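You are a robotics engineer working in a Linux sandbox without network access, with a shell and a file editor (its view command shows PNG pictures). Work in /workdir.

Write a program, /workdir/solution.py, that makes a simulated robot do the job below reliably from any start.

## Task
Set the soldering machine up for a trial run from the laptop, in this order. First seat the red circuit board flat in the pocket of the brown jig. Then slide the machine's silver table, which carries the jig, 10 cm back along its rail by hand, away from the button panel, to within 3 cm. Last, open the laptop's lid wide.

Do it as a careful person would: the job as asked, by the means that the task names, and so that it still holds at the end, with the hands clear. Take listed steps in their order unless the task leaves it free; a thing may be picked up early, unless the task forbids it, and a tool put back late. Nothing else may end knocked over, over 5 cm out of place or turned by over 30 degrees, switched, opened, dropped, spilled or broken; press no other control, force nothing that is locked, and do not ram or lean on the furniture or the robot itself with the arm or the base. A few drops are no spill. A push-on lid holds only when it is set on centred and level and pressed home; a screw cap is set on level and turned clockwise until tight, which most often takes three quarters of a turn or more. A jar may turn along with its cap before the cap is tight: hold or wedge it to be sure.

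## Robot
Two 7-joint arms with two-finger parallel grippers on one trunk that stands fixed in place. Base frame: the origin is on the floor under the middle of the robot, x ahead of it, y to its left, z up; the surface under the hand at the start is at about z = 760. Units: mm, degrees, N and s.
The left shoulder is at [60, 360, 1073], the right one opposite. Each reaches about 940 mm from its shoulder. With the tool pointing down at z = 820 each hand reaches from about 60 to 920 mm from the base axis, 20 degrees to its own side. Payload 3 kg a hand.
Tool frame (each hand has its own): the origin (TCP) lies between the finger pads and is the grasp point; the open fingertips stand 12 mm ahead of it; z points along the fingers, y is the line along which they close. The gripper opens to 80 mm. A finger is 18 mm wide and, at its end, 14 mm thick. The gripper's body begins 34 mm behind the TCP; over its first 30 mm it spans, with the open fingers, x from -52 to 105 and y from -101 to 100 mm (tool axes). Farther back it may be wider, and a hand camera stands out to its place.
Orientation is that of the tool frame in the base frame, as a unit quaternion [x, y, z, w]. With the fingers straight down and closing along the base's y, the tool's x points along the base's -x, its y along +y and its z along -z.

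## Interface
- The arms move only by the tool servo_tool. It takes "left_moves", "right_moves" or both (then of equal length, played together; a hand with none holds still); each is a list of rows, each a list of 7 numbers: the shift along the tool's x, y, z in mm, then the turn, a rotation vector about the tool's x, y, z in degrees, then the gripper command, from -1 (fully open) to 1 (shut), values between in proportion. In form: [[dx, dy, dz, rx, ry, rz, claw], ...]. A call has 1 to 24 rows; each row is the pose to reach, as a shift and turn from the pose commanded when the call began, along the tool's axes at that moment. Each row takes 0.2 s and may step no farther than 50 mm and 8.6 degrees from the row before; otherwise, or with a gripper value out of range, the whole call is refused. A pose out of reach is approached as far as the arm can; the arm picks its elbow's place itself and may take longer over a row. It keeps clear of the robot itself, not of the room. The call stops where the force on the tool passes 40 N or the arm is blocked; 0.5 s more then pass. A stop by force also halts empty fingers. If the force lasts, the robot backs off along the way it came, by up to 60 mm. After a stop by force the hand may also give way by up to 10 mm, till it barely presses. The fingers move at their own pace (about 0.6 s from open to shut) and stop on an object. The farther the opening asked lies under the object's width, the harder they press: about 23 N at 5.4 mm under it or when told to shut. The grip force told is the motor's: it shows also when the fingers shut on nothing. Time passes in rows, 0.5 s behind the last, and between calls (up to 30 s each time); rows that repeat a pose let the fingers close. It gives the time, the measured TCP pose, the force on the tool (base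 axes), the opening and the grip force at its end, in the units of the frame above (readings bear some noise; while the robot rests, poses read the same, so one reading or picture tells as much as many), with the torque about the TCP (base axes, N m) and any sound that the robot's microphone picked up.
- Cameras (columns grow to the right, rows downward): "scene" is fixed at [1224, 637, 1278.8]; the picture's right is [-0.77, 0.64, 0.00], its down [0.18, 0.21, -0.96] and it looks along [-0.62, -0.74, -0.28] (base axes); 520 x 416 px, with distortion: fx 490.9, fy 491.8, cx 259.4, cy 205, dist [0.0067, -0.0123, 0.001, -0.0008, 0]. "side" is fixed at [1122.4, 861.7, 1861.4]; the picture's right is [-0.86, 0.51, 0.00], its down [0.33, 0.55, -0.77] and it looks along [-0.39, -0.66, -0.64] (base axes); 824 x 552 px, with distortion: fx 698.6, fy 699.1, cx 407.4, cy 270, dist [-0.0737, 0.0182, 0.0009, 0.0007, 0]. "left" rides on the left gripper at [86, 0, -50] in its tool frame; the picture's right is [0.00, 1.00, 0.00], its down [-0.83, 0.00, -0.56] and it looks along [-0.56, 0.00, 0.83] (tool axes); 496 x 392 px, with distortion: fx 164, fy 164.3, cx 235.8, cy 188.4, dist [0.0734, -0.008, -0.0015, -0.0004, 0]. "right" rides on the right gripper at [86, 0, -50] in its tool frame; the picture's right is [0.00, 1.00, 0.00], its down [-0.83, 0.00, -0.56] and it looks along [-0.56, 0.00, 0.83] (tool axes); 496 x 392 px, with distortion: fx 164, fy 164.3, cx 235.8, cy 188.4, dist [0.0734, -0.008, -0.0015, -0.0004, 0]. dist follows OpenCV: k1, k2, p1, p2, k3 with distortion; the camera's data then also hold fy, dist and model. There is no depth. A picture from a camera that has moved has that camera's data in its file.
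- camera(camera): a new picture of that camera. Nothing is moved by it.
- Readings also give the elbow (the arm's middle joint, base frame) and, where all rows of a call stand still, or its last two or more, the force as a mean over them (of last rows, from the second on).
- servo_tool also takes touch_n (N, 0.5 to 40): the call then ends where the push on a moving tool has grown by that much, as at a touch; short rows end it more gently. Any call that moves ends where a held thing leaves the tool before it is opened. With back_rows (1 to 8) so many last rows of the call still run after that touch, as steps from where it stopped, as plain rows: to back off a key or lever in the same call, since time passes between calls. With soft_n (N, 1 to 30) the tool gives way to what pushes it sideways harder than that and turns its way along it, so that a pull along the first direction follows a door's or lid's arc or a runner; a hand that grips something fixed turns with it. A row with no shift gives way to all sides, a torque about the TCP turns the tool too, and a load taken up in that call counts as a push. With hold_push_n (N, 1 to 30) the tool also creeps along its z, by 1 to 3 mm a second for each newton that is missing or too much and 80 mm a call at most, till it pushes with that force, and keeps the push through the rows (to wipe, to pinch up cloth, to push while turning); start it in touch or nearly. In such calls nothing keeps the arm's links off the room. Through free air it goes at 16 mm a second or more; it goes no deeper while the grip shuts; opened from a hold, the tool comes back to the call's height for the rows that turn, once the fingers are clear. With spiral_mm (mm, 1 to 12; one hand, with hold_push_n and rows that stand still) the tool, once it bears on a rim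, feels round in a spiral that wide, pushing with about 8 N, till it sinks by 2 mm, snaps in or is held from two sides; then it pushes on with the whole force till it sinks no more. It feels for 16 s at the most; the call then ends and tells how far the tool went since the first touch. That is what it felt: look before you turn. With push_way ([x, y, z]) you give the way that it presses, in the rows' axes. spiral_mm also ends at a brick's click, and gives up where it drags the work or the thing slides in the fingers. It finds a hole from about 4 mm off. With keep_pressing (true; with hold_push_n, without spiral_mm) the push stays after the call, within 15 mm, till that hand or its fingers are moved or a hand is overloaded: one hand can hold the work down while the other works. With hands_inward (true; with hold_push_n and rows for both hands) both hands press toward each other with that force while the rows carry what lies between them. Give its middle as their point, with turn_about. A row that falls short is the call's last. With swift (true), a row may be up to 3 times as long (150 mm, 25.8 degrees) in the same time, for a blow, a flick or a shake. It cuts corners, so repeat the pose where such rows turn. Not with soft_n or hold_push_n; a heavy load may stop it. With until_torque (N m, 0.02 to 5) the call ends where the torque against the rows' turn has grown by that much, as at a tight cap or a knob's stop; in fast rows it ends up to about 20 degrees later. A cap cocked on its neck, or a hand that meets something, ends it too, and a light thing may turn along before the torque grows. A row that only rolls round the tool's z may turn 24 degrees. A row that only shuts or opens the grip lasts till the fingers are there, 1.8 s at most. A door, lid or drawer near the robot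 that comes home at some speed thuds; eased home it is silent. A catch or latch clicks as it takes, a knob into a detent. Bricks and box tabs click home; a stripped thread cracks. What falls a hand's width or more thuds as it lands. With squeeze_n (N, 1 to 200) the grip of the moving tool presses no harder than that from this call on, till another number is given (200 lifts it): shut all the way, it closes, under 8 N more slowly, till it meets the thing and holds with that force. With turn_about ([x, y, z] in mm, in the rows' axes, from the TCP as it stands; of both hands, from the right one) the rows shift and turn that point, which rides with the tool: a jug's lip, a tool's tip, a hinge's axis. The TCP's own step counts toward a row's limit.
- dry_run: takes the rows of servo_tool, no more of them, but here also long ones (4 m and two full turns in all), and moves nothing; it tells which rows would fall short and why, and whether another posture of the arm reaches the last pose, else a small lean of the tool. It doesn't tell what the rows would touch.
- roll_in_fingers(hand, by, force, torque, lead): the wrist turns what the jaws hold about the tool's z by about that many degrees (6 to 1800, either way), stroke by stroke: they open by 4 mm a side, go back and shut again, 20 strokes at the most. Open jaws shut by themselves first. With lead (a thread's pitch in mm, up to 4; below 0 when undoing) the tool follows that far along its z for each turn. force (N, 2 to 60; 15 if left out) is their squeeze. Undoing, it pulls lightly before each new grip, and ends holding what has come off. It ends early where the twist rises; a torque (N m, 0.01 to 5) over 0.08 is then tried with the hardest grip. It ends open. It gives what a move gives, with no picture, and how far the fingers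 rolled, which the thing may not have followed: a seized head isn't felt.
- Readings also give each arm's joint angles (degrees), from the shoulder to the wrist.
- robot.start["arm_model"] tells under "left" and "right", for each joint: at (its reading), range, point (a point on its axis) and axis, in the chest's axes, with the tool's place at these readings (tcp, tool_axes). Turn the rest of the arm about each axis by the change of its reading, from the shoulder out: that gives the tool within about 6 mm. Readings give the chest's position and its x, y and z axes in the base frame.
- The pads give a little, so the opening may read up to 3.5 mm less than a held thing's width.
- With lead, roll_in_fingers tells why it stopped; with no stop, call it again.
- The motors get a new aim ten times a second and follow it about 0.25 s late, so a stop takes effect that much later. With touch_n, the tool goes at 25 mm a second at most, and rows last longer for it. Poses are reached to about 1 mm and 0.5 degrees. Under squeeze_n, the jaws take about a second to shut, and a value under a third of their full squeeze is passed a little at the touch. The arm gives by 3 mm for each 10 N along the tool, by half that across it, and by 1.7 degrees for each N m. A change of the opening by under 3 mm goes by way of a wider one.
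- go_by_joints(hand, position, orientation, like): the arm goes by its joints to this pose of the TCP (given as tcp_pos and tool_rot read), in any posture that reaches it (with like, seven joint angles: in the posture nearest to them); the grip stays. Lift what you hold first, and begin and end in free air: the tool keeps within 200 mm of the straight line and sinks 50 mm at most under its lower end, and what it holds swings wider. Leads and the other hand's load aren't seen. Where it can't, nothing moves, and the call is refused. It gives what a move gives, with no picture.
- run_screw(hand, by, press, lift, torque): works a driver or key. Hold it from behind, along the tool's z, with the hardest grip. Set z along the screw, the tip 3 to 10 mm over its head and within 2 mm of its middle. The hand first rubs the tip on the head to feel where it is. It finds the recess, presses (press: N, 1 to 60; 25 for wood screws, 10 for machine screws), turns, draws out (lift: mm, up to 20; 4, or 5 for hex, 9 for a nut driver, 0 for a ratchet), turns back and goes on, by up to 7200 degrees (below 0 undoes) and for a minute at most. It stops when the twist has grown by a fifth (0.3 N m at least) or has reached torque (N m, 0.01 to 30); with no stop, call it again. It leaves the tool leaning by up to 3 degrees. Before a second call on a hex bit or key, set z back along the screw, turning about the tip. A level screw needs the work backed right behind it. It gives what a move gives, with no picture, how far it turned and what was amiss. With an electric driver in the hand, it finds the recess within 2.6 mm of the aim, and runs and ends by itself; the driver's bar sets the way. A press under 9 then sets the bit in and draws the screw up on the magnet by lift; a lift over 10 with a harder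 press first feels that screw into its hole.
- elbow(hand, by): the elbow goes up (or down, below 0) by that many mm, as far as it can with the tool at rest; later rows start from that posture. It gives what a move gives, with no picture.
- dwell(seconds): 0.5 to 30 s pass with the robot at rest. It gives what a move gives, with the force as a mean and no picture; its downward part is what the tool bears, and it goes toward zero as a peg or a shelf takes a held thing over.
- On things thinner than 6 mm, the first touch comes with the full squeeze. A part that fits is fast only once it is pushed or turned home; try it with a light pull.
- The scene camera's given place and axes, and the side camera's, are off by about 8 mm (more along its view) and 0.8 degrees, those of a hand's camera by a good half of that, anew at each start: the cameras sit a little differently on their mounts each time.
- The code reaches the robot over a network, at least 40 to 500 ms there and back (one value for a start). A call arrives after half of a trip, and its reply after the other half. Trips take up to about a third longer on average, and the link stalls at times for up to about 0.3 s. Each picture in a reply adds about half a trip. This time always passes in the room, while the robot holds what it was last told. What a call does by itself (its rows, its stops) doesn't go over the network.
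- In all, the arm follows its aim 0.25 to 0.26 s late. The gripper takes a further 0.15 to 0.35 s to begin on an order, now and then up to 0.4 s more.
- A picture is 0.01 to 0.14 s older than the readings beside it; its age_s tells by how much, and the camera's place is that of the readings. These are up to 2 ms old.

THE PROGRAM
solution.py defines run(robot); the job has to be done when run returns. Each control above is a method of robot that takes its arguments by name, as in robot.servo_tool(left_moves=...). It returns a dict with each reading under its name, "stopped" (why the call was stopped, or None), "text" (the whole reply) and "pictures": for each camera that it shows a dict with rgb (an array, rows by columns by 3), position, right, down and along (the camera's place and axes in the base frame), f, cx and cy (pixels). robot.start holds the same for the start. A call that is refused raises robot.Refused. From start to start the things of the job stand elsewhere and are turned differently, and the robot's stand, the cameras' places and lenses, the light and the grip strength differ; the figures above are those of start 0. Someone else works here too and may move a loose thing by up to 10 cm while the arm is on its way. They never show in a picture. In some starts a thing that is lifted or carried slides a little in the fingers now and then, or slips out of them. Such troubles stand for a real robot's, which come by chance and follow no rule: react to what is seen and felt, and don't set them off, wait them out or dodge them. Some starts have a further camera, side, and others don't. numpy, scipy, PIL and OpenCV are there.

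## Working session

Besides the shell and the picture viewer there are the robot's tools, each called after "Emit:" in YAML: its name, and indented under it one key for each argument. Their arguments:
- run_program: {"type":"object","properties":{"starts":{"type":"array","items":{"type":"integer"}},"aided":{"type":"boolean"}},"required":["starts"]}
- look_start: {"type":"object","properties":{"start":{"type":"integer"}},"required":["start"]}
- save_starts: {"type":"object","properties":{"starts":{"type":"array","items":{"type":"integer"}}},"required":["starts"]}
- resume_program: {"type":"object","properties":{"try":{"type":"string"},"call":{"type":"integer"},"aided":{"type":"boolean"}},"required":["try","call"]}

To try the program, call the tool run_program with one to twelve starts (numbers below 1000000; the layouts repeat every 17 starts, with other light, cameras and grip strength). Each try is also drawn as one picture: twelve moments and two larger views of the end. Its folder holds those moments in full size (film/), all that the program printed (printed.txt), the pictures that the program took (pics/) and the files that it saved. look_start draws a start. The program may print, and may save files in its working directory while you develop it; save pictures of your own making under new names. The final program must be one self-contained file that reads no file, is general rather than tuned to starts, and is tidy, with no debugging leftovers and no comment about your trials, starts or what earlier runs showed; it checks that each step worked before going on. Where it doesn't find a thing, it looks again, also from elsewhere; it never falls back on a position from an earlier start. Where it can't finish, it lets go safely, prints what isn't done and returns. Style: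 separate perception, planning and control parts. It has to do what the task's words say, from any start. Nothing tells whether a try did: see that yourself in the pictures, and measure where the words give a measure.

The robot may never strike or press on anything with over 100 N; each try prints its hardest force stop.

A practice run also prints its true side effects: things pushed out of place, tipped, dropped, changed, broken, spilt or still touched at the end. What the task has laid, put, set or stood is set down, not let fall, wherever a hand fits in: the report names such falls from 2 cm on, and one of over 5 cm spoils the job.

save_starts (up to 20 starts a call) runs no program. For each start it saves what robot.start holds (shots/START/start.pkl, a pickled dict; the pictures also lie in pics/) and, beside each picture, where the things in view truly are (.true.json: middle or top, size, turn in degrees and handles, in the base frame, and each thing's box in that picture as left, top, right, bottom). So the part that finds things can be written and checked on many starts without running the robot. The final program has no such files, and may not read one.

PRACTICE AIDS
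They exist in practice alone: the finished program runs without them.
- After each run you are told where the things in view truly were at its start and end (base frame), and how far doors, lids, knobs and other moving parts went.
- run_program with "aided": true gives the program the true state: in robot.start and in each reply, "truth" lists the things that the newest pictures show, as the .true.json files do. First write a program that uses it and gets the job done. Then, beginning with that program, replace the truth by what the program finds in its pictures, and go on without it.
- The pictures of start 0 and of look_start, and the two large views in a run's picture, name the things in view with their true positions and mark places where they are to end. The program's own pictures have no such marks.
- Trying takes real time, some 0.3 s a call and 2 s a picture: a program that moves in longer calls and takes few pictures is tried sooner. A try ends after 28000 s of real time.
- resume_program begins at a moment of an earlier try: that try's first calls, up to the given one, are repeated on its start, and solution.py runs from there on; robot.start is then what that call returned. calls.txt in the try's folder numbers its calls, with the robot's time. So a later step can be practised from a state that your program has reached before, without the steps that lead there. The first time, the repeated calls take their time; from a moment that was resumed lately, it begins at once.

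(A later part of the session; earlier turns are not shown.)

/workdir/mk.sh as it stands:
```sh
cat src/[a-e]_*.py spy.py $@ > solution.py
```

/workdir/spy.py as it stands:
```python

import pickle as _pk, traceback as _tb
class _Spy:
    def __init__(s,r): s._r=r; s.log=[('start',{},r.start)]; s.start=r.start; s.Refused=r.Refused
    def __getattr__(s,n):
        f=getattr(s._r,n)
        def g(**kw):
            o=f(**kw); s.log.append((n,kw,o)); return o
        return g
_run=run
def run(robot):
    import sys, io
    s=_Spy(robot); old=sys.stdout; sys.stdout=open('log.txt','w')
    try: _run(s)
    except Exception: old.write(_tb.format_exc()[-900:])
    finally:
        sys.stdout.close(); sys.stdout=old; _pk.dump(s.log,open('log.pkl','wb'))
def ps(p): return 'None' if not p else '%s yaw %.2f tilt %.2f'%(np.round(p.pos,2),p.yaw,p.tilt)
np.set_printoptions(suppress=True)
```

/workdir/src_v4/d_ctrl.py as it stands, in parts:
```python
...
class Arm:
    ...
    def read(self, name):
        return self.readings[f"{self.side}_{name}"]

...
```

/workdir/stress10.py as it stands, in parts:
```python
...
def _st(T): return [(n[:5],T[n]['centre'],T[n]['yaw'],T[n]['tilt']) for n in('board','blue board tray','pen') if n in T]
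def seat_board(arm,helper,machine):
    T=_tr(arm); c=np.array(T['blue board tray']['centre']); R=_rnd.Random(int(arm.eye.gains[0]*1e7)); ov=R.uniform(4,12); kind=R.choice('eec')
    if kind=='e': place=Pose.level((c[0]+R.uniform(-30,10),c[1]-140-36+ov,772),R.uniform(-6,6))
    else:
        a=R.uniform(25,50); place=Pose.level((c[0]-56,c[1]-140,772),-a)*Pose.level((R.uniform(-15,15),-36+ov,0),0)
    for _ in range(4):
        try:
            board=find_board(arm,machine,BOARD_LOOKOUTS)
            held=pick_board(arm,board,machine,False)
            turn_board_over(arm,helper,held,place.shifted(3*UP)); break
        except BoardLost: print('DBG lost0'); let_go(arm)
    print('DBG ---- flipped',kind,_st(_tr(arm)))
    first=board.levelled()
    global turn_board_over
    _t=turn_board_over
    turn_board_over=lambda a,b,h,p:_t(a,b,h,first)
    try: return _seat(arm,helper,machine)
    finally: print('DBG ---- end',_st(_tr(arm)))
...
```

Emit:
run_program:
  starts: [102,105,108,110,111,100]
  aided: true

```text
start 102: the program crashed; ended at 0 s after 0 calls; force stops 0; side effects: none; picture: runs/044_start102/film.png
truly, at the start (base frame, mm): circuit board middle [265.0, 26.0, 766.0], turned 71.0 degrees; jig pocket top [780.0, 270.0, 960.0], turned -90.0 degrees; sliding table middle [854.0, 250.0, 929.0], slid to -0.0 (shut 0.0, open 380.0); laptop lid middle [802.0, -265.0, 791.0], turned to -0.0 degrees (shut 0.0, open 135.0); board jig middle [780.0, 270.0, 956.0], turned -90.0 degrees; green cycle button middle [695.0, 212.0, 844.0], slid to -0.0 (shut 0.0, open 3.0); blue in button middle [695.0, 237.0, 844.0], slid to -0.0 (shut 0.0, open 3.0); rubber stamp middle [515.0, -300.0, 794.0], turned -85.0 degrees; job card middle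 [530.0, -160.0, 761.0], turned -93.0 degrees; red emergency stop middle [681.0, -2.0, 822.0], slid to 0.0 (shut 0.0, open 6.0); yellow reset button middle [695.0, 211.0, 812.0], slid to -0.0 (shut 0.0, open 3.0); white out button middle [695.0, 237.0, 812.0], slid to -0.0 (shut 0.0, open 3.0); circuit board middle [535.0, 214.0, 769.0], turned -91.0 degrees; table power switch middle [695.0, 27.0, 816.0], turned to 12.0 degrees (shut -12.0, open 12.0)
truly, at the end (base frame, mm): circuit board middle [265.0, 26.0, 766.0], turned 71.0 degrees; jig pocket top [780.0, 270.0, 960.0], turned -90.0 degrees; sliding table middle [854.0, 250.0, 929.0], slid to -0.0 (shut 0.0, open 380.0); laptop lid middle [802.0, -265.0, 791.0], turned to -0.0 degrees (shut 0.0, open 135.0); board jig middle [780.0, 270.0, 956.0], turned -90.0 degrees; green cycle button middle [695.0, 212.0, 844.0], slid to -0.0 (shut 0.0, open 3.0); blue in button middle [695.0, 237.0, 844.0], slid to -0.0 (shut 0.0, open 3.0); rubber stamp middle [515.0, -300.0, 794.0], turned -85.0 degrees; job card middle [530.0, -160.0, 761.0], turned -93.0 degrees; red emergency stop middle [681.0, -2.0, 822.0], slid to 0.0 (shut 0.0, open 6.0); yellow reset button middle [695.0, 211.0, 812.0], slid to -0.0 (shut 0.0, open 3.0); white out button middle [695.0, 237.0, 812.0], slid to -0.0 (shut 0.0, open 3.0); circuit board middle [535.0, 214.0, 769.0], turned -91.0 degrees; table power switch middle [695.0, 27.0, 816.0], turned to 12.0 degrees (shut -12.0, open 12.0)
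truly, parts that move: sliding table slides from 0 (shut) to 380 (open) mm: -0 at the start, -0 to -0 on the way, -0 at the end; laptop lid turns from 0 (shut) to 135 (open) degrees: -0 at the start, -0 to -0 on the way, -0 at the end; green cycle button slides from 0 (shut) to 3 (open) mm: -0 at the start, -0 to -0 on the way, -0 at the end; blue in button slides from 0 (shut) to 3 (open) mm: -0 at the start, -0 to -0 on the way, -0 at the end; red emergency stop slides from 0 (shut) to 6 (open) mm: 0 at the start, 0 to 0 on the way, 0 at the end; yellow reset button slides from 0 (shut) to 3 (open) mm: -0 at the start, -0 to -0 on the way, -0 at the end; white out button slides from 0 (shut) to 3 (open) mm: -0 at the start, -0 to -0 on the way, -0 at the end; table power switch turns from -12 (shut) to 12 (open) degrees: 12 at the start, 12 to 12 on the way, 12 at the end
Traceback (most recent call last):
  File "solution.py", line 1295
    global turn_board_over
    ^^^^^^^^^^^^^^^^^^^^^^
SyntaxError: name 'turn_board_over' is used prior to global declaration

start 105: the program crashed; ended at 0 s after 0 calls; force stops 0; side effects: none; picture: runs/044_start105/film.png
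truly, at the start (base frame, mm): circuit board middle [385.0, 29.0, 766.0], turned -140.0 degrees; jig pocket top [780.0, 320.0, 960.0], turned -90.0 degrees; sliding table middle [854.0, 300.0, 929.0], slid to -0.0 (shut 0.0, open 380.0); laptop lid middle [802.0, -215.0, 791.0], turned to -0.0 degrees (shut 0.0, open 135.0); board jig middle [780.0, 320.0, 956.0], turned -90.0 degrees; green cycle button middle [695.0, 262.0, 844.0], slid to -0.0 (shut 0.0, open 3.0); blue in button middle [695.0, 287.0, 844.0], slid to -0.0 (shut 0.0, open 3.0); yellow reset button middle [695.0, 261.0, 812.0], slid to -0.0 (shut 0.0, open 3.0); white out button middle [695.0, 287.0, 812.0], slid to -0.0 (shut 0.0, open 3.0); blue board tray middle [535.0, 249.0, 766.0], turned -90.0 degrees; circuit board middle [535.0, 341.0, 769.0], turned -91.0 degrees; table power switch middle [695.0, 77.0, 816.0], turned to 12.0 degrees (shut -12.0, open 12.0); red emergency stop middle [681.0, 48.0, 822.0], slid to 0.0 (shut 0.0, open 6.0); rubber stamp middle [515.0, -250.0, 794.0], turned -85.0 degrees; pen middle [550.0, 420.0, 765.0], turned -8.0 degrees
truly, at the end (base frame, mm): circuit board middle [385.0, 29.0, 766.0], turned -140.0 degrees; jig pocket top [780.0, 320.0, 960.0], turned -90.0 degrees; sliding table middle [854.0, 300.0, 929.0], slid to -0.0 (shut 0.0, open 380.0); laptop lid middle [802.0, -215.0, 791.0], turned to -0.0 degrees (shut 0.0, open 135.0); board jig middle [780.0, 320.0, 956.0], turned -90.0 degrees; green cycle button middle [695.0, 262.0, 844.0], slid to -0.0 (shut 0.0, open 3.0); blue in button middle [695.0, 287.0, 844.0], slid to -0.0 (shut 0.0, open 3.0); yellow reset button middle [695.0, 261.0, 812.0], slid to -0.0 (shut 0.0, open 3.0);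 white out button middle [695.0, 287.0, 812.0], slid to -0.0 (shut 0.0, open 3.0); blue board tray middle [535.0, 249.0, 766.0], turned -90.0 degrees; circuit board middle [535.0, 341.0, 769.0], turned -91.0 degrees; table power switch middle [695.0, 77.0, 816.0], turned to 12.0 degrees (shut -12.0, open 12.0); red emergency stop middle [681.0, 48.0, 822.0], slid to 0.0 (shut 0.0, open 6.0); rubber stamp middle [515.0, -250.0, 794.0], turned -85.0 degrees; pen middle [550.0, 420.0, 765.0], turned -8.0 degrees
truly, parts that move: sliding table slides from 0 (shut) to 380 (open) mm: -0 at the start, -0 to -0 on the way, -0 at the end; laptop lid turns from 0 (shut) to 135 (open) degrees: -0 at the start, -0 to -0 on the way, -0 at the end; green cycle button slides from 0 (shut) to 3 (open) mm: -0 at the start, -0 to -0 on the way, -0 at the end; blue in button slides from 0 (shut) to 3 (open) mm: -0 at the start, -0 to -0 on the way, -0 at the end; yellow reset button slides from 0 (shut) to 3 (open) mm: -0 at the start, -0 to -0 on the way, -0 at the end; white out button slides from 0 (shut) to 3 (open) mm: -0 at the start, -0 to -0 on the way, -0 at the end; table power switch turns from -12 (shut) to 12 (open) degrees: 12 at the start, 12 to 12 on the way, 12 at the end; red emergency stop slides from 0 (shut) to 6 (open) mm: 0 at the start, 0 to 0 on the way, 0 at the end
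Traceback (most recent call last):
  File "solution.py", line 1295
    global turn_board_over
    ^^^^^^^^^^^^^^^^^^^^^^
SyntaxError: name 'turn_board_over' is used prior to global declaration

start 108: the program crashed; ended at 0 s after 0 calls; force stops 0; side effects: none; picture: runs/044_start108/film.png
truly, at the start (base frame, mm): circuit board middle [446.0, -65.0, 766.0], turned -102.0 degrees; jig pocket top [780.0, 220.0, 960.0], turned -90.0 degrees; sliding table middle [854.0, 200.0, 929.0], slid to -0.0 (shut 0.0, open 380.0); laptop lid middle [802.0, -315.0, 791.0], turned to -0.0 degrees (shut 0.0, open 135.0); board jig middle [780.0, 220.0, 956.0], turned -90.0 degrees
truly, at the end (base frame, mm): circuit board middle [446.0, -65.0, 766.0], turned -102.0 degrees; jig pocket top [780.0, 220.0, 960.0], turned -90.0 degrees; sliding table middle [854.0, 200.0, 929.0], slid to -0.0 (shut 0.0, open 380.0); laptop lid middle [802.0, -315.0, 791.0], turned to -0.0 degrees (shut 0.0, open 135.0); board jig middle [780.0, 220.0, 956.0], turned -90.0 degrees
truly, parts that move: sliding table slides from 0 (shut) to 380 (open) mm: -0 at the start, -0 to -0 on the way, -0 at the end; laptop lid turns from 0 (shut) to 135 (open) degrees: -0 at the start, -0 to -0 on the way, -0 at the end
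Traceback (most recent call last):
  File "solution.py", line 1295
    global turn_board_over
    ^^^^^^^^^^^^^^^^^^^^^^
SyntaxError: name 'turn_board_over' is used prior to global declaration

start 110: the program crashed; ended at 0 s after 0 calls; force stops 0; side effects: none; picture: runs/044_start110/film.png
truly, at the start (base frame, mm): circuit board middle [263.0, 71.0, 766.0], turned 147.0 degrees; jig pocket top [780.0, 220.0, 960.0], turned -90.0 degrees; sliding table middle [854.0, 200.0, 929.0], slid to -0.0 (shut 0.0, open 380.0); laptop lid middle [802.0, -315.0, 791.0], turned to -0.0 degrees (shut 0.0, open 135.0); board jig middle [780.0, 220.0, 956.0], turned -90.0 degrees; red emergency stop middle [681.0, -52.0, 822.0], slid to 0.0 (shut 0.0, open 6.0); rubber stamp middle [515.0, -350.0, 794.0], turned -85.0 degrees; green cycle button middle [695.0, 162.0, 844.0], slid to -0.0 (shut 0.0, open 3.0); blue in button middle [695.0, 187.0, 844.0], slid to -0.0 (shut 0.0, open 3.0)
truly, at the end (base frame, mm): circuit board middle [263.0, 71.0, 766.0], turned 147.0 degrees; jig pocket top [780.0, 220.0, 960.0], turned -90.0 degrees; sliding table middle [854.0, 200.0, 929.0], slid to -0.0 (shut 0.0, open 380.0); laptop lid middle [802.0, -315.0, 791.0], turned to -0.0 degrees (shut 0.0, open 135.0); board jig middle [780.0, 220.0, 956.0], turned -90.0 degrees; red emergency stop middle [681.0, -52.0, 822.0], slid to 0.0 (shut 0.0, open 6.0); rubber stamp middle [515.0, -350.0, 794.0], turned -85.0 degrees; green cycle button middle [695.0, 162.0, 844.0], slid to -0.0 (shut 0.0, open 3.0); blue in button middle [695.0, 187.0, 844.0], slid to -0.0 (shut 0.0, open 3.0)
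truly, parts that move: sliding table slides from 0 (shut) to 380 (open) mm: -0 at the start, -0 to -0 on the way, -0 at the end; laptop lid turns from 0 (shut) to 135 (open) degrees: -0 at the start, -0 to -0 on the way, -0 at the end; red emergency stop slides from 0 (shut) to 6 (open) mm: 0 at the start, 0 to 0 on the way, 0 at the end; green cycle button slides from 0 (shut) to 3 (open) mm: -0 at the start, -0 to -0 on the way, -0 at the end; blue in button slides from 0 (shut) to 3 (open) mm: -0 at the start, -0 to -0 on the way, -0 at the end
Traceback (most recent call last):
  File "solution.py", line 1295
    global turn_board_over
    ^^^^^^^^^^^^^^^^^^^^^^
SyntaxError: name 'turn_board_over' is used prior to global declaration

start 111: the program crashed; ended at 0 s after 0 calls; force stops 0; side effects: none; picture: runs/044_start111/film.png
truly, at the start (base frame, mm): circuit board middle [299.0, 75.0, 766.0], turned -73.0 degrees; jig pocket top [780.0, 320.0, 960.0], turned -90.0 degrees; sliding table middle [854.0, 300.0, 929.0], slid to -0.0 (shut 0.0, open 380.0); laptop lid middle [802.0, -215.0, 791.0], turned to -0.0 degrees (shut 0.0, open 135.0); board jig middle [780.0, 320.0, 956.0], turned -90.0 degrees; green cycle button middle [695.0, 262.0, 844.0], slid to -0.0 (shut 0.0, open 3.0); blue in button middle [695.0, 287.0, 844.0], slid to -0.0 (shut 0.0, open 3.0)
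truly, at the end (base frame, mm): circuit board middle [299.0, 75.0, 766.0], turned -73.0 degrees; jig pocket top [780.0, 320.0, 960.0], turned -90.0 degrees; sliding table middle [854.0, 300.0, 929.0], slid to -0.0 (shut 0.0, open 380.0); laptop lid middle [802.0, -215.0, 791.0], turned to -0.0 degrees (shut 0.0, open 135.0); board jig middle [780.0, 320.0, 956.0], turned -90.0 degrees; green cycle button middle [695.0, 262.0, 844.0], slid to -0.0 (shut 0.0, open 3.0); blue in button middle [695.0, 287.0, 844.0], slid to -0.0 (shut 0.0, open 3.0)
truly, parts that move: sliding table slides from 0 (shut) to 380 (open) mm: -0 at the start, -0 to -0 on the way, -0 at the end; laptop lid turns from 0 (shut) to 135 (open) degrees: -0 at the start, -0 to -0 on the way, -0 at the end; green cycle button slides from 0 (shut) to 3 (open) mm: -0 at the start, -0 to -0 on the way, -0 at the end; blue in button slides from 0 (shut) to 3 (open) mm: -0 at the start, -0 to -0 on the way, -0 at the end
Traceback (most recent call last):
  File "solution.py", line 1295
    global turn_board_over
    ^^^^^^^^^^^^^^^^^^^^^^
SyntaxError: name 'turn_board_over' is used prior to global declaration

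start 100: the program crashed; ended at 0 s after 0 calls; force stops 0; side effects: none; picture: runs/044_start100/film.png
truly, at the start (base frame, mm): circuit board middle [240.0, 25.0, 766.0], turned 89.0 degrees; jig pocket top [780.0, 270.0, 960.0], turned -90.0 degrees; sliding table middle [853.0, 250.0, 929.0], slid to -0.0 (shut 0.0, open 380.0); laptop lid middle [802.0, -265.0, 791.0], turned to -0.0 degrees (shut 0.0, open 135.0); board jig middle [780.0, 270.0, 956.0], turned -90.0 degrees; blue in button middle [694.0, 237.0, 844.0], slid to -0.0 (shut 0.0, open 3.0); green cycle button middle [694.0, 212.0, 844.0], slid to -0.0 (shut 0.0, open 3.0); white out button middle [694.0, 237.0, 812.0], slid to -0.0 (shut 0.0, open 3.0); yellow reset button middle [694.0, 211.0, 812.0], slid to -0.0 (shut 0.0, open 3.0); circuit board middle [435.0, 242.0, 769.0], turned -91.0 degrees; pen middle [550.0, 370.0, 765.0], turned -8.0 degrees; soldering station switch middle [689.0, 613.0, 964.0], turned to -12.0 degrees (shut -12.0, open 12.0)
truly, at the end (base frame, mm): circuit board middle [240.0, 25.0, 766.0], turned 89.0 degrees; jig pocket top [780.0, 270.0, 960.0], turned -90.0 degrees; sliding table middle [853.0, 250.0, 929.0], slid to -0.0 (shut 0.0, open 380.0); laptop lid middle [802.0, -265.0, 791.0], turned to -0.0 degrees (shut 0.0, open 135.0); board jig middle [780.0, 270.0, 956.0], turned -90.0 degrees; blue in button middle [694.0, 237.0, 844.0], slid to -0.0 (shut 0.0, open 3.0); green cycle button middle [694.0, 212.0, 844.0], slid to -0.0 (shut 0.0, open 3.0); white out button middle [694.0, 237.0, 812.0], slid to -0.0 (shut 0.0, open 3.0); yellow reset button middle [694.0, 211.0, 812.0], slid to -0.0 (shut 0.0, open 3.0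); circuit board middle [435.0, 242.0, 769.0], turned -91.0 degrees; pen middle [550.0, 370.0, 765.0], turned -8.0 degrees; soldering station switch middle [689.0, 613.0, 964.0], turned to -12.0 degrees (shut -12.0, open 12.0)
truly, parts that move: sliding table slides from 0 (shut) to 380 (open) mm: -0 at the start, -0 to -0 on the way, -0 at the end; laptop lid turns from 0 (shut) to 135 (open) degrees: -0 at the start, -0 to -0 on the way, -0 at the end; blue in button slides from 0 (shut) to 3 (open) mm: -0 at the start, -0 to -0 on the way, -0 at the end; green cycle button slides from 0 (shut) to 3 (open) mm: -0 at the start, -0 to -0 on the way, -0 at the end; white out button slides from 0 (shut) to 3 (open) mm: -0 at the start, -0 to -0 on the way, -0 at the end; yellow reset button slides from 0 (shut) to 3 (open) mm: -0 at the start, -0 to -0 on the way, -0 at the end; soldering station switch turns from -12 (shut) to 12 (open) degrees: -12 at the start, -12 to -12 on the way, -12 at the end
Traceback (most recent call last):
  File "solution.py", line 1295
    global turn_board_over
    ^^^^^^^^^^^^^^^^^^^^^^
SyntaxError: name 'turn_board_over' is used prior to global declaration
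```

```bash
cd /workdir; for d in runs/044_*; do echo $d; awk '/flipped/{n++} n>=1' $d/log.txt | grep "flipped\|free\|--- end\|done\|down\|hand " | cut -c1-175 | awk '/down/{n++; last=$0; next} {if(n) print "  downs",n,substr(last,9,120); n=0; print}'; done
```

```text
runs/044_start100
runs/044_start102
runs/044_start105
runs/044_start108
runs/044_start110
runs/044_start111awk: fatal: cannot open file `runs/044_start100/log.txt' for reading: No such file or directory
awk: fatal: cannot open file `runs/044_start102/log.txt' for reading: No such file or directory
awk: fatal: cannot open file `runs/044_start105/log.txt' for reading: No such file or directory
awk: fatal: cannot open file `runs/044_start108/log.txt' for reading: No such file or directory
awk: fatal: cannot open file `runs/044_start110/log.txt' for reading: No such file or directory
awk: fatal: cannot open file `runs/044_start111/log.txt' for reading: No such file or directory
```

```bash
cd /workdir; python3 - <<'E'
s=open('stress10.py').read()
s=s.replace("    global turn_board_over\n","").replace("def seat_board(arm,helper,machine):\n","def seat_board(arm,helper,machine):\n    global turn_board_over\n")
open('stress10.py','w').write(s)
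E
sh mk.sh stress10.py; python3 -c "import solution" && echo compiled
```

```text
compiled
```

Emit:
run_program:
  starts: [102,105,108,110,111,100]
  aided: true

```text
start 102: the program ran to its end; ended at 560 s after 387 calls; force stops 0; side effects: none; picture: runs/045_start102/film.png
truly, at the start (base frame, mm): circuit board middle [265.0, 26.0, 766.0], turned 71.0 degrees; jig pocket top [780.0, 270.0, 960.0], turned -90.0 degrees; sliding table middle [854.0, 250.0, 929.0], slid to -0.0 (shut 0.0, open 380.0); laptop lid middle [802.0, -265.0, 791.0], turned to -0.0 degrees (shut 0.0, open 135.0); board jig middle [780.0, 270.0, 956.0], turned -90.0 degrees; green cycle button middle [695.0, 212.0, 844.0], slid to -0.0 (shut 0.0, open 3.0); blue in button middle [695.0, 237.0, 844.0], slid to -0.0 (shut 0.0, open 3.0); rubber stamp middle [515.0, -300.0, 794.0], turned -85.0 degrees; job card middle [530.0, -160.0, 761.0], turned -93.0 degrees; red emergency stop middle [681.0, -2.0, 822.0], slid to 0.0 (shut 0.0, open 6.0); yellow reset button middle [695.0, 211.0, 812.0], slid to -0.0 (shut 0.0, open 3.0); white out button middle [695.0, 237.0, 812.0], slid to -0.0 (shut 0.0, open 3.0); circuit board middle [535.0, 214.0, 769.0], turned -91.0 degrees; table power switch middle [695.0, 27.0, 816.0], turned to 12.0 degrees (shut -12.0, open 12.0)
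truly, at the end (base frame, mm): circuit board middle [523.0, -43.0, 772.0], turned -87.0 degrees; jig pocket top [780.0, 270.0, 960.0], turned -90.0 degrees; sliding table middle [854.0, 250.0, 929.0], slid to -0.0 (shut 0.0, open 380.0); laptop lid middle [802.0, -265.0, 791.0], turned to -0.0 degrees (shut 0.0, open 135.0); board jig middle [780.0, 270.0, 956.0], turned -90.0 degrees; green cycle button middle [695.0, 212.0, 844.0], slid to -0.0 (shut 0.0, open 3.0); blue board tray middle [535.0, 122.0, 766.0], turned -90.0 degrees; blue in button middle [695.0, 237.0, 844.0], slid to -0.0 (shut 0.0, open 3.0); red emergency stop middle [681.0, -2.0, 822.0], slid to 0.0 (shut 0.0, open 6.0); tester lid middle [360.0, -460.0, 843.0], turned to -0.0 degrees (shut 0.0, open 105.0); circuit board middle [535.0, 214.0, 769.0], turned -91.0 degrees; table power switch middle [695.0, 27.0, 816.0], turned to 12.0 degrees (shut -12.0, open 12.0); yellow reset button middle [695.0, 211.0, 812.0], slid to -0.0 (shut 0.0, open 3.0); white out button middle [695.0, 237.0, 812.0], slid to -0.0 (shut 0.0, open 3.0)
truly, parts that move: sliding table slides from 0 (shut) to 380 (open) mm: -0 at the start, -0 to -0 on the way, -0 at the end; laptop lid turns from 0 (shut) to 135 (open) degrees: -0 at the start, -0 to -0 on the way, -0 at the end; green cycle button slides from 0 (shut) to 3 (open) mm: -0 at the start, -0 to -0 on the way, -0 at the end; blue in button slides from 0 (shut) to 3 (open) mm: -0 at the start, -0 to -0 on the way, -0 at the end; red emergency stop slides from 0 (shut) to 6 (open) mm: 0 at the start, 0 to 0 on the way, 0 at the end; yellow reset button slides from 0 (shut) to 3 (open) mm: -0 at the start, -0 to -0 on the way, -0 at the end; white out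 button slides from 0 (shut) to 3 (open) mm: -0 at the start, -0 to -0 on the way, -0 at the end; table power switch turns from -12 (shut) to 12 (open) degrees: 12 at the start, 12 to 12 on the way, 12 at the end

start 105: the program ran to its end; ended at 1209 s after 787 calls; force stops 0; side effects: done tray was pushed out of place; board was pushed out of place; done tray was dropped, not set down; picture: runs/045_start105/film.png
truly, at the start (base frame, mm): circuit board middle [385.0, 29.0, 766.0], turned -140.0 degrees; jig pocket top [780.0, 320.0, 960.0], turned -90.0 degrees; sliding table middle [854.0, 300.0, 929.0], slid to -0.0 (shut 0.0, open 380.0); laptop lid middle [802.0, -215.0, 791.0], turned to -0.0 degrees (shut 0.0, open 135.0); board jig middle [780.0, 320.0, 956.0], turned -90.0 degrees; green cycle button middle [695.0, 262.0, 844.0], slid to -0.0 (shut 0.0, open 3.0); blue in button middle [695.0, 287.0, 844.0], slid to -0.0 (shut 0.0, open 3.0); yellow reset button middle [695.0, 261.0, 812.0], slid to -0.0 (shut 0.0, open 3.0); white out button middle [695.0, 287.0, 812.0], slid to -0.0 (shut 0.0, open 3.0); blue board tray middle [535.0, 249.0, 766.0], turned -90.0 degrees; circuit board middle [535.0, 341.0, 769.0], turned -91.0 degrees; table power switch middle [695.0, 77.0, 816.0], turned to 12.0 degrees (shut -12.0, open 12.0); red emergency stop middle [681.0, 48.0, 822.0], slid to 0.0 (shut 0.0, open 6.0); rubber stamp middle [515.0, -250.0, 794.0], turned -85.0 degrees; pen middle [550.0, 420.0, 765.0], turned -8.0 degrees
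truly, at the end (base frame, mm): circuit board middle [548.0, 0.0, 775.0], turned -99.0 degrees; jig pocket top [780.0, 320.0, 960.0], turned -90.0 degrees; sliding table middle [854.0, 300.0, 929.0], slid to -0.0 (shut 0.0, open 380.0); laptop lid middle [802.0, -215.0, 791.0], turned to -0.0 degrees (shut 0.0, open 135.0); red emergency stop middle [681.0, 48.0, 822.0], slid to 0.0 (shut 0.0, open 6.0); table power switch middle [695.0, 77.0, 816.0], turned to 12.0 degrees (shut -12.0, open 12.0); green cycle button middle [695.0, 262.0, 844.0], slid to -0.0 (shut 0.0, open 3.0); tester lid middle [360.0, -410.0, 843.0], turned to -0.0 degrees (shut 0.0, open 105.0); board jig middle [780.0, 320.0, 956.0], turned -90.0 degrees; circuit board middle [637.0, 87.0, 771.0], turned -63.0 degrees; blue in button middle [695.0, 287.0, 844.0], slid to -0.0 (shut 0.0, open 3.0); blue board tray middle [626.0, 41.0, 769.0], turned -95.0 degrees
truly, parts that move: sliding table slides from 0 (shut) to 380 (open) mm: -0 at the start, -0 to -0 on the way, -0 at the end; laptop lid turns from 0 (shut) to 135 (open) degrees: -0 at the start, -0 to -0 on the way, -0 at the end; green cycle button slides from 0 (shut) to 3 (open) mm: -0 at the start, -0 to -0 on the way, -0 at the end; blue in button slides from 0 (shut) to 3 (open) mm: -0 at the start, -0 to -0 on the way, -0 at the end; yellow reset button slides from 0 (shut) to 3 (open) mm: -0 at the start, -0 to -0 on the way, -0 at the end; white out button slides from 0 (shut) to 3 (open) mm: -0 at the start, -0 to -0 on the way, -0 at the end; table power switch turns from -12 (shut) to 12 (open) degrees: 12 at the start, 12 to 12 on the way, 12 at the end; red emergency stop slides from 0 (shut) to 6 (open) mm: 0 at the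 start, 0 to 0 on the way, 0 at the end

start 108: the program ran to its end; ended at 344 s after 200 calls; force stops 0; side effects: none; picture: runs/045_start108/film.png
truly, at the start (base frame, mm): circuit board middle [446.0, -65.0, 766.0], turned -102.0 degrees; jig pocket top [780.0, 220.0, 960.0], turned -90.0 degrees; sliding table middle [854.0, 200.0, 929.0], slid to -0.0 (shut 0.0, open 380.0); laptop lid middle [802.0, -315.0, 791.0], turned to -0.0 degrees (shut 0.0, open 135.0); board jig middle [780.0, 220.0, 956.0], turned -90.0 degrees
truly, at the end (base frame, mm): circuit board middle [780.0, 220.0, 966.0], turned -90.0 degrees; jig pocket top [780.0, 220.0, 960.0], turned -90.0 degrees; sliding table middle [854.0, 200.0, 929.0], slid to 0.0 (shut 0.0, open 380.0); laptop lid middle [802.0, -315.0, 791.0], turned to -0.0 degrees (shut 0.0, open 135.0); board jig middle [780.0, 220.0, 956.0], turned -90.0 degrees; green cycle button middle [695.0, 162.0, 844.0], slid to -0.0 (shut 0.0, open 3.0); blue in button middle [695.0, 187.0, 844.0], slid to -0.0 (shut 0.0, open 3.0); blue board tray middle [535.0, 151.0, 766.0], turned -90.0 degrees; tester lid middle [360.0, -510.0, 843.0], turned to -0.0 degrees (shut 0.0, open 105.0); yellow reset button middle [695.0, 161.0, 812.0], slid to -0.0 (shut 0.0, open 3.0); white out button middle [695.0, 187.0, 812.0], slid to -0.0 (shut 0.0, open 3.0); red emergency stop middle [681.0, -52.0, 822.0], slid to 0.0 (shut 0.0, open 6.0); circuit board middle [535.0, 243.0, 769.0], turned -91.0 degrees; table power switch middle [695.0, -23.0, 816.0], turned to 12.0 degrees (shut -12.0, open 12.0)
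truly, parts that move: sliding table slides from 0 (shut) to 380 (open) mm: -0 at the start, -0 to -0 on the way, 0 at the end; laptop lid turns from 0 (shut) to 135 (open) degrees: -0 at the start, -0 to -0 on the way, -0 at the end; tester lid turns from 0 (shut) to 105 (open) degrees: -0 at the start, -0 to -0 on the way, -0 at the end; test button slides from 0 (shut) to 3 (open) mm: -0 at the start, -0 to -0 on the way, -0 at the end; soldering station switch turns from -12 (shut) to 12 (open) degrees: -12 at the start, -12 to -12 on the way, -12 at the end; blue in button slides from 0 (shut) to 3 (open) mm: -0 at the start, -0 to -0 on the way, -0 at the end; green cycle button slides from 0 (shut) to 3 (open) mm: -0 at the start, -0 to -0 on the way, -0 at the end; table power switch turns from -12 (shut) to 12 (open) degrees: 12 at the start, 12 to 12 on the way, 12 at the end

start 110: the program ran to its end; ended at 417 s after 255 calls; force stops 0; side effects: none; picture: runs/045_start110/film.png
truly, at the start (base frame, mm): circuit board middle [263.0, 71.0, 766.0], turned 147.0 degrees; jig pocket top [780.0, 220.0, 960.0], turned -90.0 degrees; sliding table middle [854.0, 200.0, 929.0], slid to -0.0 (shut 0.0, open 380.0); laptop lid middle [802.0, -315.0, 791.0], turned to -0.0 degrees (shut 0.0, open 135.0); board jig middle [780.0, 220.0, 956.0], turned -90.0 degrees; red emergency stop middle [681.0, -52.0, 822.0], slid to 0.0 (shut 0.0, open 6.0); rubber stamp middle [515.0, -350.0, 794.0], turned -85.0 degrees; green cycle button middle [695.0, 162.0, 844.0], slid to -0.0 (shut 0.0, open 3.0); blue in button middle [695.0, 187.0, 844.0], slid to -0.0 (shut 0.0, open 3.0)
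truly, at the end (base frame, mm): circuit board middle [780.0, 220.0, 966.0], turned 90.0 degrees; jig pocket top [780.0, 220.0, 960.0], turned -90.0 degrees; sliding table middle [854.0, 200.0, 929.0], slid to 0.0 (shut 0.0, open 380.0); laptop lid middle [802.0, -315.0, 791.0], turned to -0.0 degrees (shut 0.0, open 135.0); board jig middle [780.0, 220.0, 956.0], turned -90.0 degrees; green cycle button middle [695.0, 162.0, 844.0], slid to -0.0 (shut 0.0, open 3.0); blue in button middle [695.0, 187.0, 844.0], slid to -0.0 (shut 0.0, open 3.0); circuit board middle [493.0, 162.0, 769.0], turned -86.0 degrees; blue board tray middle [501.0, 72.0, 766.0], turned -85.0 degrees; tester lid middle [360.0, -510.0, 843.0], turned to -0.0 degrees (shut 0.0, open 105.0); yellow reset button middle [695.0, 161.0, 812.0], slid to -0.0 (shut 0.0, open 3.0); white out button middle [695.0, 187.0, 812.0], slid to -0.0 (shut 0.0, open 3.0); red emergency stop middle [681.0, -52.0, 822.0], slid to 0.0 (shut 0.0, open 6.0); table power switch middle [695.0, -23.0, 816.0], turned to 12.0 degrees (shut -12.0, open 12.0)
truly, parts that move: sliding table slides from 0 (shut) to 380 (open) mm: -0 at the start, -0 to -0 on the way, 0 at the end; laptop lid turns from 0 (shut) to 135 (open) degrees: -0 at the start, -0 to -0 on the way, -0 at the end; red emergency stop slides from 0 (shut) to 6 (open) mm: 0 at the start, 0 to 0 on the way, 0 at the end; green cycle button slides from 0 (shut) to 3 (open) mm: -0 at the start, -0 to -0 on the way, -0 at the end; blue in button slides from 0 (shut) to 3 (open) mm: -0 at the start, -0 to -0 on the way, -0 at the end; tester lid turns from 0 (shut) to 105 (open) degrees: -0 at the start, -0 to -0 on the way, -0 at the end; white out button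 slides from 0 (shut) to 3 (open) mm: -0 at the start, -0 to -0 on the way, -0 at the end; yellow reset button slides from 0 (shut) to 3 (open) mm: -0 at the start, -0 to -0 on the way, -0 at the end

start 111: the program ran to its end; ended at 539 s after 289 calls; force stops 0; side effects: card tipped; card was pushed out of place; board was pushed out of place; done tray was pushed out of place; done tray was dropped, not set down; board was dropped, not set down; picture: runs/045_start111/film.png
truly, at the start (base frame, mm): circuit board middle [299.0, 75.0, 766.0], turned -73.0 degrees; jig pocket top [780.0, 320.0, 960.0], turned -90.0 degrees; sliding table middle [854.0, 300.0, 929.0], slid to -0.0 (shut 0.0, open 380.0); laptop lid middle [802.0, -215.0, 791.0], turned to -0.0 degrees (shut 0.0, open 135.0); board jig middle [780.0, 320.0, 956.0], turned -90.0 degrees; green cycle button middle [695.0, 262.0, 844.0], slid to -0.0 (shut 0.0, open 3.0); blue in button middle [695.0, 287.0, 844.0], slid to -0.0 (shut 0.0, open 3.0)
truly, at the end (base frame, mm): circuit board middle [780.0, 320.0, 966.0], turned 90.0 degrees; jig pocket top [780.0, 320.0, 960.0], turned -90.0 degrees; sliding table middle [854.0, 300.0, 929.0], slid to 0.0 (shut 0.0, open 380.0); laptop lid middle [802.0, -215.0, 791.0], turned to -0.0 degrees (shut 0.0, open 135.0); red emergency stop middle [681.0, 48.0, 822.0], slid to 0.0 (shut 0.0, open 6.0); table power switch middle [695.0, 77.0, 816.0], turned to 12.0 degrees (shut -12.0, open 12.0); circuit board middle [608.0, 146.0, 775.0], turned -59.0 degrees; green cycle button middle [695.0, 262.0, 844.0], slid to -0.0 (shut 0.0, open 3.0); tester lid middle [360.0, -410.0, 843.0], turned to -0.0 degrees (shut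 0.0, open 105.0); blue board tray middle [600.0, 57.0, 768.0], turned -103.0 degrees; board jig middle [780.0, 320.0, 956.0], turned -90.0 degrees; blue in button middle [695.0, 287.0, 844.0], slid to -0.0 (shut 0.0, open 3.0)
truly, parts that move: sliding table slides from 0 (shut) to 380 (open) mm: -0 at the start, -0 to -0 on the way, 0 at the end; laptop lid turns from 0 (shut) to 135 (open) degrees: -0 at the start, -0 to -0 on the way, -0 at the end; green cycle button slides from 0 (shut) to 3 (open) mm: -0 at the start, -0 to -0 on the way, -0 at the end; blue in button slides from 0 (shut) to 3 (open) mm: -0 at the start, -0 to -0 on the way, -0 at the end; tester lid turns from 0 (shut) to 105 (open) degrees: -0 at the start, -0 to -0 on the way, -0 at the end; test button slides from 0 (shut) to 3 (open) mm: -0 at the start, -0 to -0 on the way, -0 at the end; red emergency stop slides from 0 (shut) to 6 (open) mm: 0 at the start, 0 to 0 on the way, 0 at the end; yellow reset button slides from 0 (shut) to 3 (open) mm: -0 at the start, -0 to -0 on the way, -0 at the end

start 100: the program ran to its end; ended at 815 s after 578 calls; force stops 5, the hardest at 40 N; side effects: none; picture: runs/045_start100/film.png
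truly, at the start (base frame, mm): circuit board middle [240.0, 25.0, 766.0], turned 89.0 degrees; jig pocket top [780.0, 270.0, 960.0], turned -90.0 degrees; sliding table middle [853.0, 250.0, 929.0], slid to -0.0 (shut 0.0, open 380.0); laptop lid middle [802.0, -265.0, 791.0], turned to -0.0 degrees (shut 0.0, open 135.0); board jig middle [780.0, 270.0, 956.0], turned -90.0 degrees; blue in button middle [694.0, 237.0, 844.0], slid to -0.0 (shut 0.0, open 3.0); green cycle button middle [694.0, 212.0, 844.0], slid to -0.0 (shut 0.0, open 3.0); white out button middle [694.0, 237.0, 812.0], slid to -0.0 (shut 0.0, open 3.0); yellow reset button middle [694.0, 211.0, 812.0], slid to -0.0 (shut 0.0, open 3.0); circuit board middle [435.0, 242.0, 769.0], turned -91.0 degrees; pen middle [550.0, 370.0, 765.0], turned -8.0 degrees; soldering station switch middle [689.0, 613.0, 964.0], turned to -12.0 degrees (shut -12.0, open 12.0)
truly, at the end (base frame, mm): circuit board middle [781.0, 270.0, 966.0], turned -89.0 degrees; jig pocket top [781.0, 270.0, 960.0], turned -90.0 degrees; sliding table middle [853.0, 250.0, 929.0], slid to 0.0 (shut 0.0, open 380.0); laptop lid middle [802.0, -265.0, 791.0], turned to -0.0 degrees (shut 0.0, open 135.0); board jig middle [781.0, 270.0, 956.0], turned -90.0 degrees; green cycle button middle [694.0, 212.0, 844.0], slid to -0.0 (shut 0.0, open 3.0); blue in button middle [694.0, 237.0, 844.0], slid to -0.0 (shut 0.0, open 3.0); red emergency stop middle [681.0, -2.0, 822.0], slid to 0.0 (shut 0.0, open 6.0); tester lid middle [361.0, -460.0, 843.0], turned to -0.0 degrees (shut 0.0, open 105.0); blue board tray middle [388.0, 143.0, 766.0], turned -103.0 degrees; table power switch middle [695.0, 27.0, 816.0], turned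 to 12.0 degrees (shut -12.0, open 12.0); circuit board middle [408.0, 233.0, 769.0], turned -104.0 degrees; yellow reset button middle [694.0, 211.0, 812.0], slid to -0.0 (shut 0.0, open 3.0); white out button middle [694.0, 237.0, 812.0], slid to -0.0 (shut 0.0, open 3.0)
truly, parts that move: sliding table slides from 0 (shut) to 380 (open) mm: -0 at the start, -0 to -0 on the way, 0 at the end; laptop lid turns from 0 (shut) to 135 (open) degrees: -0 at the start, -0 to -0 on the way, -0 at the end; blue in button slides from 0 (shut) to 3 (open) mm: -0 at the start, -0 to -0 on the way, -0 at the end; green cycle button slides from 0 (shut) to 3 (open) mm: -0 at the start, -0 to -0 on the way, -0 at the end; white out button slides from 0 (shut) to 3 (open) mm: -0 at the start, -0 to -0 on the way, -0 at the end; yellow reset button slides from 0 (shut) to 3 (open) mm: -0 at the start, -0 to -0 on the way, -0 at the end; soldering station switch turns from -12 (shut) to 12 (open) degrees: -12 at the start, -12 to -12 on the way, -12 at the end; tester lid turns from 0 (shut) to 105 (open) degrees: -0 at the start, -0 to -0 on the way, -0 at the end
```

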